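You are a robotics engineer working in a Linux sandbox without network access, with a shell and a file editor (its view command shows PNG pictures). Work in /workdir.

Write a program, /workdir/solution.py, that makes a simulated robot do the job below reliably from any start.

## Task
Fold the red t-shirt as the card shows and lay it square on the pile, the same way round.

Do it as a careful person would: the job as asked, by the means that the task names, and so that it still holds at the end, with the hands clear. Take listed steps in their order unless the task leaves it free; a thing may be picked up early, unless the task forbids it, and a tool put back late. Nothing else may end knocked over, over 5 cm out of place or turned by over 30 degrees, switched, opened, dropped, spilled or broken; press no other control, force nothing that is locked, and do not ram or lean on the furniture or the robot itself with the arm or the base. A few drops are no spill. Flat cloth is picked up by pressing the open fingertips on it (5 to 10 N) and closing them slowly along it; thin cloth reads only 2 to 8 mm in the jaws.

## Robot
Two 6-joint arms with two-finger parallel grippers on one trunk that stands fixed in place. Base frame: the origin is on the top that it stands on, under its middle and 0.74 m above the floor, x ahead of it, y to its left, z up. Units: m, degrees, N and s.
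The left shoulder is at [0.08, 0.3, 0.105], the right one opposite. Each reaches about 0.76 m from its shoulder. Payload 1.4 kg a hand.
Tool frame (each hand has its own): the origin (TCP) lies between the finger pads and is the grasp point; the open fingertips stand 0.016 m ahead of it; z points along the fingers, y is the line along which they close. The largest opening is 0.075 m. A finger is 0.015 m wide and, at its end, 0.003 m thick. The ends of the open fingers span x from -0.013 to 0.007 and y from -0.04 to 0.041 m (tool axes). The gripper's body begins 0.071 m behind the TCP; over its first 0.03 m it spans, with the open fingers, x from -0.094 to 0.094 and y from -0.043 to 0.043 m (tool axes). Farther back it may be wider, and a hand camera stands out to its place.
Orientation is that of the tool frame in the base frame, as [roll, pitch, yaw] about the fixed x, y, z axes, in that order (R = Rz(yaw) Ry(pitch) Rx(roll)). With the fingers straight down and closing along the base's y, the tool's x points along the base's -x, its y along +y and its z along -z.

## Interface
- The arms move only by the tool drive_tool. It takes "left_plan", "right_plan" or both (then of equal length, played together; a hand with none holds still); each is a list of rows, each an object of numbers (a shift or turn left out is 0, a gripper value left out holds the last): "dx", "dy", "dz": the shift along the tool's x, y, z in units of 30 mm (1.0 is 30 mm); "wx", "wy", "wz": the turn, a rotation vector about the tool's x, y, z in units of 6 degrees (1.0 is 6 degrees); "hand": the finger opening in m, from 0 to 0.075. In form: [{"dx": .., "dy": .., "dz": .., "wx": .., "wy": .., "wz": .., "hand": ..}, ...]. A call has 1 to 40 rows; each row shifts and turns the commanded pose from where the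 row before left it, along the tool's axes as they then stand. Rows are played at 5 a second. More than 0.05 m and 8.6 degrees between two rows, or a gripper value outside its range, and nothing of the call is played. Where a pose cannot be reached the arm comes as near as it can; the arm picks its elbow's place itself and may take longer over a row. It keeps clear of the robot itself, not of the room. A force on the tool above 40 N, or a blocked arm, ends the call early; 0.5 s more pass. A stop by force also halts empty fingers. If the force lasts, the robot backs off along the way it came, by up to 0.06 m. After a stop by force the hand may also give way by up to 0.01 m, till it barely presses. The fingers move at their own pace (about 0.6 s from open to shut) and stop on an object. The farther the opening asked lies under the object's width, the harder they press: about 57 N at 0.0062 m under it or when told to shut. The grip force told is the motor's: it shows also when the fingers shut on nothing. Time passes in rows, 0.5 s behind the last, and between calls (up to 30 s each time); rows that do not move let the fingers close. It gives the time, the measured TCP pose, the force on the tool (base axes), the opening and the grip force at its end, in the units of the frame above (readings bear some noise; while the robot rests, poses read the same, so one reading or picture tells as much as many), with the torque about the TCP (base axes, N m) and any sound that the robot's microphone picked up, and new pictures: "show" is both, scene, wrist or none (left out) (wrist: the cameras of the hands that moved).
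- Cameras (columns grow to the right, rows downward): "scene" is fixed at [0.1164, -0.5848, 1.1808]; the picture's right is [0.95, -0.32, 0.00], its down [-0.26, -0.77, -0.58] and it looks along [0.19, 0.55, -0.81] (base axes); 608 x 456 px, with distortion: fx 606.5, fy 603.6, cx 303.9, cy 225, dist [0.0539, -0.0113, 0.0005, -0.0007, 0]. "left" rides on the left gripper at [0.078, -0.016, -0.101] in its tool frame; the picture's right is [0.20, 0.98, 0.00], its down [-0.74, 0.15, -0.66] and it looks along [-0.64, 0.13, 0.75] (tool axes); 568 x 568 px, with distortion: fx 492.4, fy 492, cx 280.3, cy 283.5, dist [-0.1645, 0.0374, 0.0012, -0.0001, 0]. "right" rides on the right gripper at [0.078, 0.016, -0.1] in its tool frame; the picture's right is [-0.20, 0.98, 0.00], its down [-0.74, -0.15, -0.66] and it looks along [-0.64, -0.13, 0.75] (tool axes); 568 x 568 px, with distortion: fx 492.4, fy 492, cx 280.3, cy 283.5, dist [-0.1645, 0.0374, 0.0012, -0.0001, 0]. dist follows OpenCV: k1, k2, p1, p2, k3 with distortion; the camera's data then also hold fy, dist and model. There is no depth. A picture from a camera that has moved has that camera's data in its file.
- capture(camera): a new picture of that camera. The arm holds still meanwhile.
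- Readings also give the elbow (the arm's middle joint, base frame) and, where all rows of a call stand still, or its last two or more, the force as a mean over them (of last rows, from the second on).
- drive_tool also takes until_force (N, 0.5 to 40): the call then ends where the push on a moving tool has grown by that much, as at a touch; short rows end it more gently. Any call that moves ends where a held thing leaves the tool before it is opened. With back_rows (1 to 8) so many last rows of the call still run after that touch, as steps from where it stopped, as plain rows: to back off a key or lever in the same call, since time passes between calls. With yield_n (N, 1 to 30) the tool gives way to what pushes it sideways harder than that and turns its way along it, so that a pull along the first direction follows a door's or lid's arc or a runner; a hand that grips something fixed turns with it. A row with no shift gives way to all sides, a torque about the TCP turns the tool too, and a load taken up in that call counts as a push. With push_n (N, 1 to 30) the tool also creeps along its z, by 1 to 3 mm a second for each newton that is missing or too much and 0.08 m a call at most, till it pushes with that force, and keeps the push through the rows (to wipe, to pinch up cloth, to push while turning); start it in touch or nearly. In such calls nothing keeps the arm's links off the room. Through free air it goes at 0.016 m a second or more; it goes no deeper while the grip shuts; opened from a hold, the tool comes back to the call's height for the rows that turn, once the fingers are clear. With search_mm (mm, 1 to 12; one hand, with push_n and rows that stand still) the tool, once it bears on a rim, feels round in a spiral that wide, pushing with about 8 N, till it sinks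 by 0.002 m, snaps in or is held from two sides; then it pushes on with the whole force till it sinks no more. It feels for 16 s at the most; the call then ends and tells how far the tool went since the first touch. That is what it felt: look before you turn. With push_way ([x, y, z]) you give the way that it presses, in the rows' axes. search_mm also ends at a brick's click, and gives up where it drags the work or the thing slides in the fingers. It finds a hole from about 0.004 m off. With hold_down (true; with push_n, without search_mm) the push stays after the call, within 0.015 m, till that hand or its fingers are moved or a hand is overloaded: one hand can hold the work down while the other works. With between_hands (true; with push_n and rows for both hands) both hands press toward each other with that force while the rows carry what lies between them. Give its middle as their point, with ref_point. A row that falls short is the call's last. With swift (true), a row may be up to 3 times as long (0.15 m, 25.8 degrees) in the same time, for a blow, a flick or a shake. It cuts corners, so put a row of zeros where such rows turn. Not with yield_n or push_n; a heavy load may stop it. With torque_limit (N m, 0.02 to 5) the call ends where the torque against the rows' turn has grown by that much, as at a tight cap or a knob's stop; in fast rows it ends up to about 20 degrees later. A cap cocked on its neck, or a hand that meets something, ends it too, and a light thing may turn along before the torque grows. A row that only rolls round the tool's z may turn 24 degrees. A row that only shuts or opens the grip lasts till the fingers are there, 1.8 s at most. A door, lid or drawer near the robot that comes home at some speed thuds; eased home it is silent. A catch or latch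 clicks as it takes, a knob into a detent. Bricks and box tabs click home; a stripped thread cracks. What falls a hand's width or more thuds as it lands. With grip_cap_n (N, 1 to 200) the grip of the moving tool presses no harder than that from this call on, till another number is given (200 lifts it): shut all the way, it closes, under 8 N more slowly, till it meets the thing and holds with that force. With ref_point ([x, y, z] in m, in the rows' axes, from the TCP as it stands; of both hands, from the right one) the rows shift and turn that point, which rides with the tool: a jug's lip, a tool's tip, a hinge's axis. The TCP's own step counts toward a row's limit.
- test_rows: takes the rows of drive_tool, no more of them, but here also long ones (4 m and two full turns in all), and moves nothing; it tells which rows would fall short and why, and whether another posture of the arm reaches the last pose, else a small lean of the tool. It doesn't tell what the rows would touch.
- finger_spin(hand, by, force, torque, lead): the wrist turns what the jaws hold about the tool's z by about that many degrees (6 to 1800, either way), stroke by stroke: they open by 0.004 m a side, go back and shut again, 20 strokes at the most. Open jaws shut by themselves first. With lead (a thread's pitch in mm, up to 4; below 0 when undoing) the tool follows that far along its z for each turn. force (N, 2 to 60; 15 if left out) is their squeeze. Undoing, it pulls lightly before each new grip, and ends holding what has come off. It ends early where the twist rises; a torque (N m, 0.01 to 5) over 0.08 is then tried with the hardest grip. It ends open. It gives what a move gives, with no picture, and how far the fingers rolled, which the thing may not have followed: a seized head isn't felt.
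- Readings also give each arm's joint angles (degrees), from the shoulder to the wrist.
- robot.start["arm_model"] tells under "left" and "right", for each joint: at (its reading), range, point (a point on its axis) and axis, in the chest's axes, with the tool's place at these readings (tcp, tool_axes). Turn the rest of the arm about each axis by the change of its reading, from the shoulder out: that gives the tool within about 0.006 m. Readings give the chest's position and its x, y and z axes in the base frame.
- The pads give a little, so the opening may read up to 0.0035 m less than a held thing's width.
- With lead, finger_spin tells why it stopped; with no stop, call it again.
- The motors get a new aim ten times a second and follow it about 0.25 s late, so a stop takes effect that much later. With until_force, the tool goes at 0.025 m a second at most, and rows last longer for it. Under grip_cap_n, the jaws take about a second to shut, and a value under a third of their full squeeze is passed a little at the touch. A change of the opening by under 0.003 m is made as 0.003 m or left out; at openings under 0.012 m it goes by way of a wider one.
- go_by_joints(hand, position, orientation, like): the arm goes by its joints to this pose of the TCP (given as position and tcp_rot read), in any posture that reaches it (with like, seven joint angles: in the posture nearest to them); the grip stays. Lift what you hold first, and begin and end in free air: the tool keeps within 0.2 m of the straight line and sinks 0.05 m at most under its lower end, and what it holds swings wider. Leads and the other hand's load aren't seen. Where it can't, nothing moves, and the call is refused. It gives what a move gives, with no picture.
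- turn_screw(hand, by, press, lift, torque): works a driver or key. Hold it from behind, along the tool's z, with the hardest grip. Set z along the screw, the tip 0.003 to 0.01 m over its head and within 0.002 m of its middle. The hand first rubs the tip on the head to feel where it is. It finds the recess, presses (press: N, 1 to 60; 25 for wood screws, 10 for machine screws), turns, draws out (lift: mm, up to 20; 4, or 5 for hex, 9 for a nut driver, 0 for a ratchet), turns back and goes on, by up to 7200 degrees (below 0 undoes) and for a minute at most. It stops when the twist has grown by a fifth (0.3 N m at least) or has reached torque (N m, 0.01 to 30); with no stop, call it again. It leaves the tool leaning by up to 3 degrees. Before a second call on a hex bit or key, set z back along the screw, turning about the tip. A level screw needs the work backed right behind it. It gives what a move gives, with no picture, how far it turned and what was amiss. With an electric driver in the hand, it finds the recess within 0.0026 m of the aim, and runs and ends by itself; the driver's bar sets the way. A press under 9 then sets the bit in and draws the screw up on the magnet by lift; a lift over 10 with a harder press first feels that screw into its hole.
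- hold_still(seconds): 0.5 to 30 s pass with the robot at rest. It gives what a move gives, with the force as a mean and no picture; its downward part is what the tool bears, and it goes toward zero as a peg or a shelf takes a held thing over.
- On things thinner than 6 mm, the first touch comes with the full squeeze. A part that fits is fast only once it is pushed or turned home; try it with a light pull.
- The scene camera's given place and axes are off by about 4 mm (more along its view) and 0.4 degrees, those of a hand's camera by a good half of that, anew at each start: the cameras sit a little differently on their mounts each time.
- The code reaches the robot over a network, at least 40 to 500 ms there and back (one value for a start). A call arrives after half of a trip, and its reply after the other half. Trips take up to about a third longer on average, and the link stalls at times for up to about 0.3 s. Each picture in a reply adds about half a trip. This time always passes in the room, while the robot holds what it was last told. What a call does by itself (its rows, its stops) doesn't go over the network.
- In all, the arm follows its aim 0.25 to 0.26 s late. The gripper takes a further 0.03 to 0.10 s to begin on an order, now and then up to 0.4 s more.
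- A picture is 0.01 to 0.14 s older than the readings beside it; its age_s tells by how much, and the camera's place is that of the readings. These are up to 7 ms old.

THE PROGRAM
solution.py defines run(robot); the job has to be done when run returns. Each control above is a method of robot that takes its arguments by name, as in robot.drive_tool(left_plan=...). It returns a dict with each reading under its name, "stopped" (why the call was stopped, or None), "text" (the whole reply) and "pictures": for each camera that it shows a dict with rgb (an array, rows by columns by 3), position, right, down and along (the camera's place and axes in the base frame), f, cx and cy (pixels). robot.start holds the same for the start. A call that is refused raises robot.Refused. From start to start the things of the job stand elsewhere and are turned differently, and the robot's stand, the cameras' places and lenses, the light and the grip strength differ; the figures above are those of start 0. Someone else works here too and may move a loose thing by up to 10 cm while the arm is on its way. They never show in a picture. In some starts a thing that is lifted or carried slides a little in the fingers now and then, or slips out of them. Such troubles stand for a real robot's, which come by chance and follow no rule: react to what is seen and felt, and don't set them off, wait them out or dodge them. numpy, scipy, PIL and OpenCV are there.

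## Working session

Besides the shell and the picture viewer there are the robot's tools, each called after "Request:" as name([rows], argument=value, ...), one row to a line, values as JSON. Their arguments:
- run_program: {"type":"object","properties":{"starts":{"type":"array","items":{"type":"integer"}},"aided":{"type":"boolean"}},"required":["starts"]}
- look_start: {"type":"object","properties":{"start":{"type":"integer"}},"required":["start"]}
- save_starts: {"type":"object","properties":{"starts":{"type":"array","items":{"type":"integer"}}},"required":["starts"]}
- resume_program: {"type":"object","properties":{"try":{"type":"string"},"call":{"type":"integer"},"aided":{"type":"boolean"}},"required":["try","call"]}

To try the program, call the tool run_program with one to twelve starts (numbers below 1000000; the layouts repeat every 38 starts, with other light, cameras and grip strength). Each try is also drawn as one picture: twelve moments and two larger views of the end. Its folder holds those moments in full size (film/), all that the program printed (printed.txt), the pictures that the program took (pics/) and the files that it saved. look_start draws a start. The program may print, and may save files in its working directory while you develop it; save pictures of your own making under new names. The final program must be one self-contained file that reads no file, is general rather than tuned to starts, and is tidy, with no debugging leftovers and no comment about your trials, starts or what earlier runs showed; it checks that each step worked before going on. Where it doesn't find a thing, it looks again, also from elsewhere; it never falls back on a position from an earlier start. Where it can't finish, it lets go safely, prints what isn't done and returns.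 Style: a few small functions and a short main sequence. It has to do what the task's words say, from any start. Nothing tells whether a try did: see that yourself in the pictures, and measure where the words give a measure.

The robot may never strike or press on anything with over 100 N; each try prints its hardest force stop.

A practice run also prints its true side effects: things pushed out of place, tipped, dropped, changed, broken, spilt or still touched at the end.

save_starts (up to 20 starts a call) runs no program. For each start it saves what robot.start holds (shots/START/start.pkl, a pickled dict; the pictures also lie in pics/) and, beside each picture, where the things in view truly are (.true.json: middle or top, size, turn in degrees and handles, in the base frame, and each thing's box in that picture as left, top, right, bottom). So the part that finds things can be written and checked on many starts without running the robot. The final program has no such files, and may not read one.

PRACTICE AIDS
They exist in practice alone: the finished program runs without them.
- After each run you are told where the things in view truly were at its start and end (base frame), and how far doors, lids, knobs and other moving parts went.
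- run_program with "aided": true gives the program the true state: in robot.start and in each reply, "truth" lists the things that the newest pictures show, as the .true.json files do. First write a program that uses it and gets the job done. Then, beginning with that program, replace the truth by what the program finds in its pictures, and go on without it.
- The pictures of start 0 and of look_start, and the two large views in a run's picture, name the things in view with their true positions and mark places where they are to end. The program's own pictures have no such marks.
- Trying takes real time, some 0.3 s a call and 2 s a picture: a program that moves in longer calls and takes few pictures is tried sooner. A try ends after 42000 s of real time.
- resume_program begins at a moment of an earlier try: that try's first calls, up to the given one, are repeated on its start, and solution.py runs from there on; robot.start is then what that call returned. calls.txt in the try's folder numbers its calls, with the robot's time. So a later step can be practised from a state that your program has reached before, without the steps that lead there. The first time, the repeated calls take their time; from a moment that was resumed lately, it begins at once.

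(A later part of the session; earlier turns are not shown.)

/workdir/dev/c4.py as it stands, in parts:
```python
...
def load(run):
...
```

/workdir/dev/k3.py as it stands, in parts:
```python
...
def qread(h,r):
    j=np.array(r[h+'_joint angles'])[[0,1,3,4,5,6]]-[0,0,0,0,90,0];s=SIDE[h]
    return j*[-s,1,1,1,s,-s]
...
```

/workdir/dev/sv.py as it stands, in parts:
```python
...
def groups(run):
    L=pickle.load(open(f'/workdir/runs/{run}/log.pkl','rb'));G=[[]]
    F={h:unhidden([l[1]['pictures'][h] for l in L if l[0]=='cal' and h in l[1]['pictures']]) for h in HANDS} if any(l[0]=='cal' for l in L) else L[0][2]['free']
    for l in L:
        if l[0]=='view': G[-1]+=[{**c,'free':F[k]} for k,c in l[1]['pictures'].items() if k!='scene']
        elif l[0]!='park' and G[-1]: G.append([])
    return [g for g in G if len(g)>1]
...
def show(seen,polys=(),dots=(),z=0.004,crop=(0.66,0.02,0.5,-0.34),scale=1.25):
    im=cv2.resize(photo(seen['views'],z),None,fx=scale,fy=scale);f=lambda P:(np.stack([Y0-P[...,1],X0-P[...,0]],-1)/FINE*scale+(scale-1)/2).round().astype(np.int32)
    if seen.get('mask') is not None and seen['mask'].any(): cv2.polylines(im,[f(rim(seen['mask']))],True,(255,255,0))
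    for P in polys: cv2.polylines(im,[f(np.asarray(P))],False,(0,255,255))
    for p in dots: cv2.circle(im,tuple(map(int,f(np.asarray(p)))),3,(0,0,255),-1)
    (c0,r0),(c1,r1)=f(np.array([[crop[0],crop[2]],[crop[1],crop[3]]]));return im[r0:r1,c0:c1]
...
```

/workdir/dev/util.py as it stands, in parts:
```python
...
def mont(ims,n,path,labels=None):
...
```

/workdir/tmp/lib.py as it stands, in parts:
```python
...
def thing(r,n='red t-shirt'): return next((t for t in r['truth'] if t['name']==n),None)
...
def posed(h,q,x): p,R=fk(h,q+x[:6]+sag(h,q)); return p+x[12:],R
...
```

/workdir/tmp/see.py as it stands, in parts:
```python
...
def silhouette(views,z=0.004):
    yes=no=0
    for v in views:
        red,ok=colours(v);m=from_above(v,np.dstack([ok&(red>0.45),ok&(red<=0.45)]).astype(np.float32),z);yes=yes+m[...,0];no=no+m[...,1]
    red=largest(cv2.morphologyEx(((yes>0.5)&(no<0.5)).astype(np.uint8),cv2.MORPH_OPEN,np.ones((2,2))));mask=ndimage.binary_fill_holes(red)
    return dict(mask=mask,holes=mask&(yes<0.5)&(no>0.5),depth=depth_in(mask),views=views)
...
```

View /workdir/tmp/t.png

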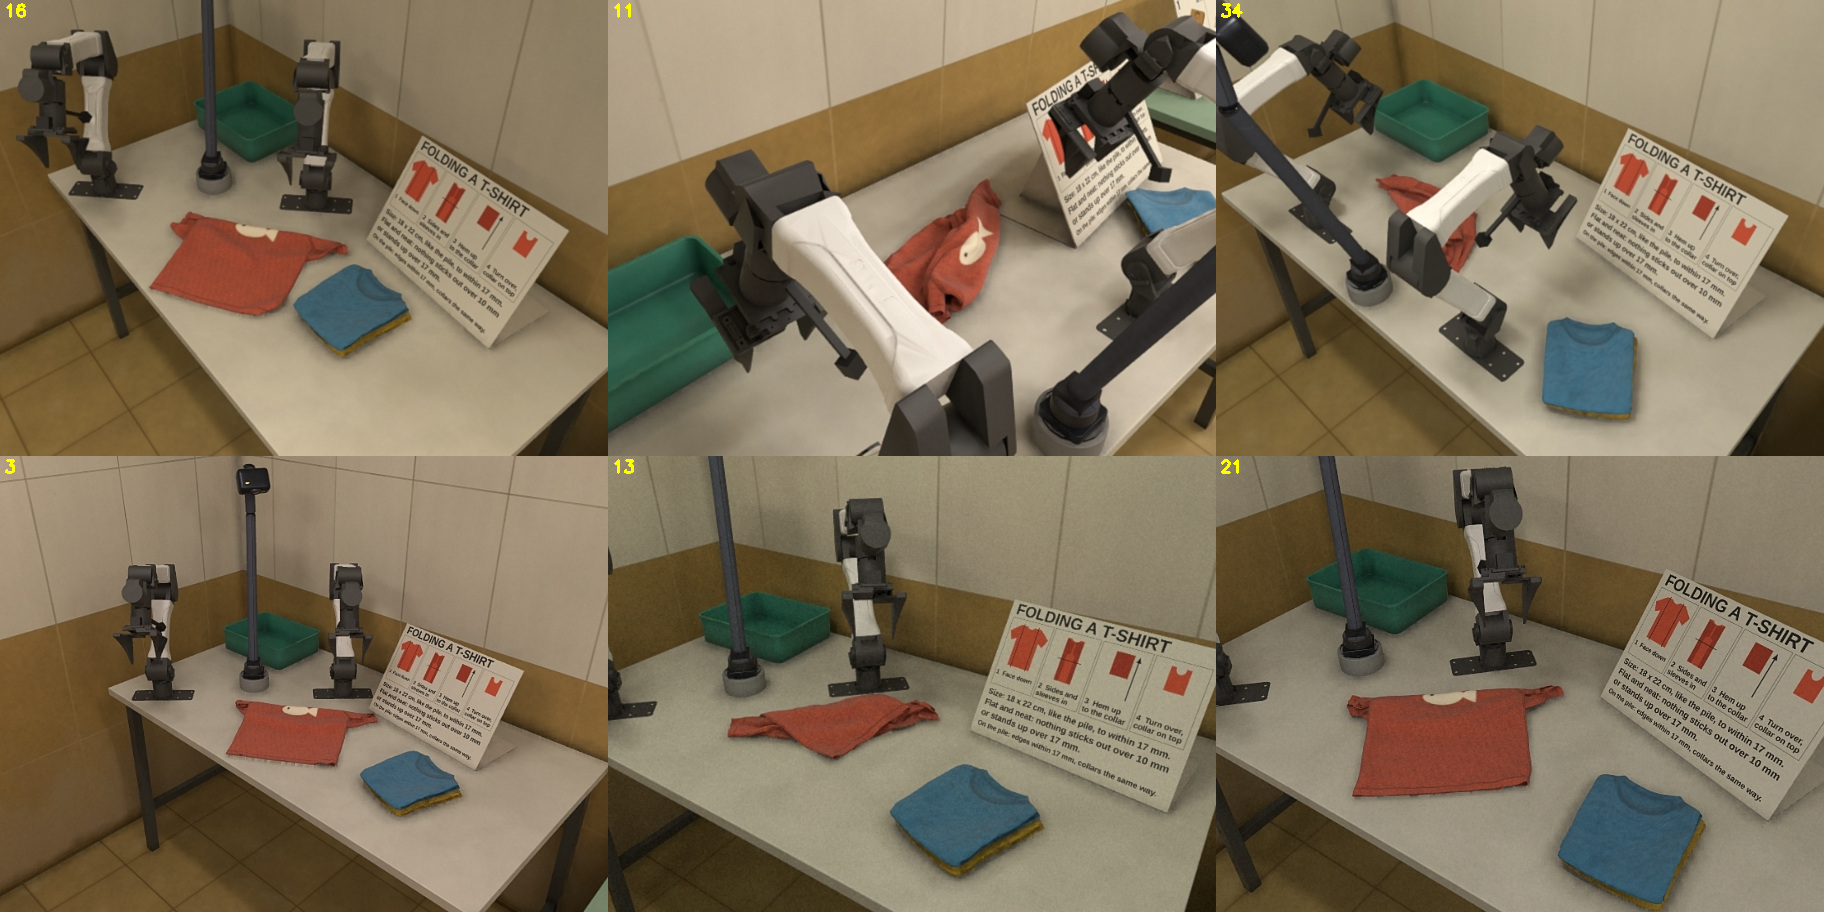

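```bash
cd /workdir/dev; cat > d2.py <<'E'
from sv import *
def truths(run):
    L=pickle.load(open(f'/workdir/runs/{run}/log.pkl','rb'));T=[];last=None;inv=False
    for l in L:
        t=thing(l[1]) if l[1].get('truth') and l[1]['pictures'] else None
        if t: last=t
        if l[0]=='view':
            if not inv: T.append(None);inv=True
            T[-1]=last
        elif l[0]!='park': inv=False
    return T
ims=[];lab=[]
for n in sys.argv[1:]:
    run='014_start'+n;G=groups(run);T=truths(run);front=int(n) in(11,26,34)
    for k in range(len(G))[-5:-1]:
        s=silhouette(G[k]);t=T[k]
        ims.append(show(s,dots=[np.array(p) for p in t['own_corners']+[t['neck']]],crop=(0.58,0.04,0.36,-0.36) if front else (0.58,0.04,0.46,-0.26),scale=1.3));lab.append('%s %d'%(n,k))
mont(ims,4,'/workdir/tmp/t.png',lab)
E
python3 d2.py 18 21 3 26
```

```text
(no output)
```

View /workdir/tmp/t.png

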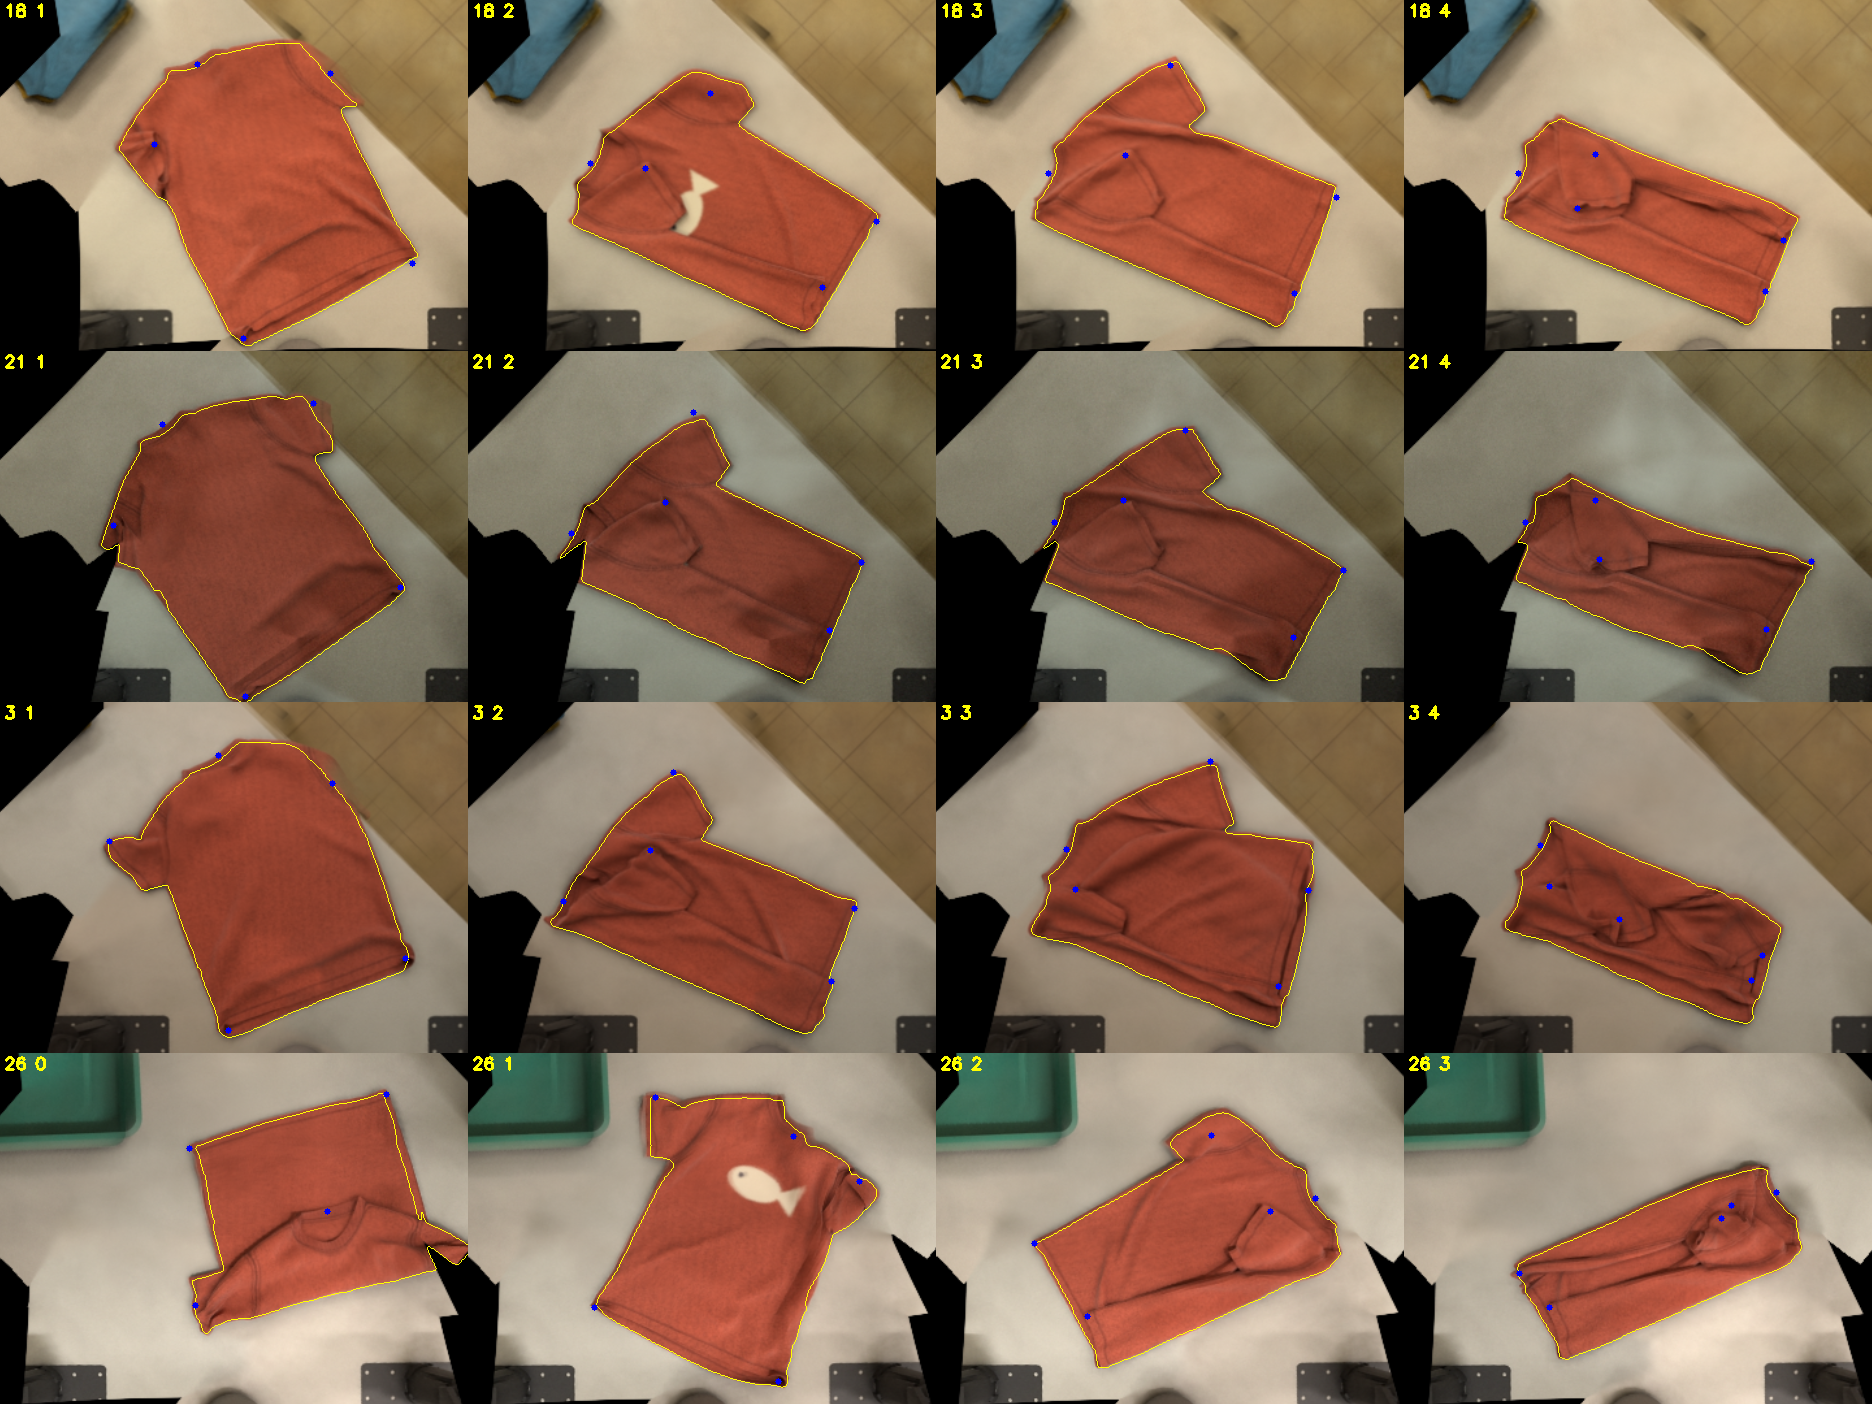

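```bash
cd /workdir/dev; grep -h -E "taut|face up|FAILED|shoulder" ../runs/014_start{18,16,11,34,26,3,7,13,21,17,8,15}/printed.txt | awk '/shoulder/{printf "\n"} {printf "%s | ", $0}' | sed 's/  */ /g; s/taut /t/g' | cut -c1-330
cat > d3.py <<'E'
from sv import *
out={}
for n in (18,16,11,34,26,3,7,13,21,17,8,15):
    run=f'014_start{n}';L=pickle.load(open(f'/workdir/runs/{run}/log.pkl','rb'));G=groups(run);T=[];last=None;inv=False;pin=[];P=None
    for l in L:
        t=thing(l[1]) if l[1].get('truth') and l[1]['pictures'] else None
        if t: last=t
        if l[0]=='down': P=np.array([posed(h,qread(h,l[1])-PLAY*l[2]['way'][h],l[2]['x'][h])[0] for h in HANDS])
        if l[0]=='view':
            if not inv: T.append(None);pin.append(P);inv=True
            T[-1]=last
        elif l[0]!='park': inv=False
    out[n]=[dict(views=[{k:v[k] for k in v} for v in g],truth=np.array(t['own_corners']+[t['neck']]),pinch=p,top=t['top_z']) for g,t,p in zip(G,T,pin)]
    pickle.dump(out[n],open(f'/workdir/tmp/st{n}.pkl','wb'));print(n,len(G));del out[n]
E
python3 d3.py | tr '\n' ';'
```

```text
{'shoulder': 0, 'cuff': 0.018, 'lean': 0.9} 0 | t0.465 0.459 | face up True [4.29000e-01 7.80000e-02 1.68027e+02] 3.6 | t0.290 0.277 | t0.416 0.399 | t0.409 0.395 | 
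{'shoulder': 1, 'cuff': 0.018, 'lean': 0.45} 1 | t0.465 0.456 | face up True [4.49000e-01 9.00000e-02 1.67417e+02] 2.8 | t0.290 0.270 | t0.330 0.316 | t0.392 0.376 | 
{'shoulder': 0, 'cuff': 0.04, 'lean': 0.45} 2 | 
26 cal t=52.0 real=1 rows=3S r[189, -271, 200] e[-2, 13, -1] F[1, 3, 2] o0.0749 right hand out of reach, approached as far as the arm can: row 3 (row 3: joint 4 at its end (1 is at the shoulder); short by 0.014 m and 11.0 degrees) | t0.465 0.457 | face up False [ 4.75000e-01 -1.39000e-01 -1.66002e+02] 5.9 | t0.350 0.337 | t0.531
{'shoulder': 1, 'cuff': 0.04, 'lean': 0.9} 3 | t0.440 0.427 | face up False [ 2.92000e-01 -2.80000e-02 1.30655e+02] 7.6 | t0.465 0.439 | face up False [4.8200e-01 7.4000e-02 1.6863e+02] 2.5 | t0.425 0.423 | t0.464 0.466 | FAILED plan | 
{'shoulder': 0, 'cuff': 0.018, 'lean': 0.45} 4 | t0.465 0.463 | face up False [ 4.79000e-01 -7.70000e-02 -1.64481e+02] 3.9 | t0.290 0.275 | t0.413 0.395 | 
{'shoulder': 1, 'cuff': 0.018, 'lean': 0.45} 5 | t0.465 0.459 | face up True [4.46000e-01 9.70000e-02 1.67706e+02] 2.2 | t0.290 0.277 | t0.424 0.405 | t0.412 0.394 | 
{'shoulder': 0, 'cuff': 0.04, 'lean': 0.9} 6 | t0.465 0.457 | face up True [4.28000e-01 4.40000e-02 1.63184e+02] 2.4 | t0.305 0.287 | t0.397 0.378 | t0.454 0.438 | 
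{'shoulder': 1, 'cuff': 0.04, 'lean': 0.45} 7 | t0.465 0.455 | face up True [ 0.269 0.304 -142.167] 6.9 | t0.440 0.424 | face up True [ 2.8300e-01 1.3800e-01 -1.7696e+02] 8.3 | t0.465 0.445 | face up True [2.46000e-01 1.30000e-01 1.73787e+02] 8.2 | t0.425 0.430 | t0.474 0.476 | 
{'shoulder': 0, 'cuff': 0.018, 'lean': 0.45} 8 | t0.465 0.456 | face up True [4.43000e-01 1.39000e-01 1.71882e+02] 2.0 | t0.290 0.275 | t0.424 0.406 | t0.393 0.376 | 
{'shoulder': 1, 'cuff': 0.018, 'lean': 0.9} 9 | t0.465 0.459 | face up True [4.65000e-01 1.70000e-01 1.74874e+02] 3.2 | t0.305 0.288 | t0.395 0.376 | t0.340 0.325 | 
{'shoulder': 0, 'cuff': 0.04, 'lean': 0.45} 10 | t0.465 0.451 | face up True [ 0.397 0.221 -179.956] 0.9 | t0.305 0.285 | t0.454 0.434 | t0.529 0.515 | 
{'shoulder': 1, 'cuff': 0.04, 'lean': 0.45} 11 | t0.465 0.456 | face up True [ 0.433 0.247 -177.732] 1.6 | t0.290 0.274 | t0.368 0.351 | t0.439 0.424 | 
18 6;16 6;11 5;34 4;26 5;3 6;7 6;13 5;21 6;17 6;8 6;15 6;
```

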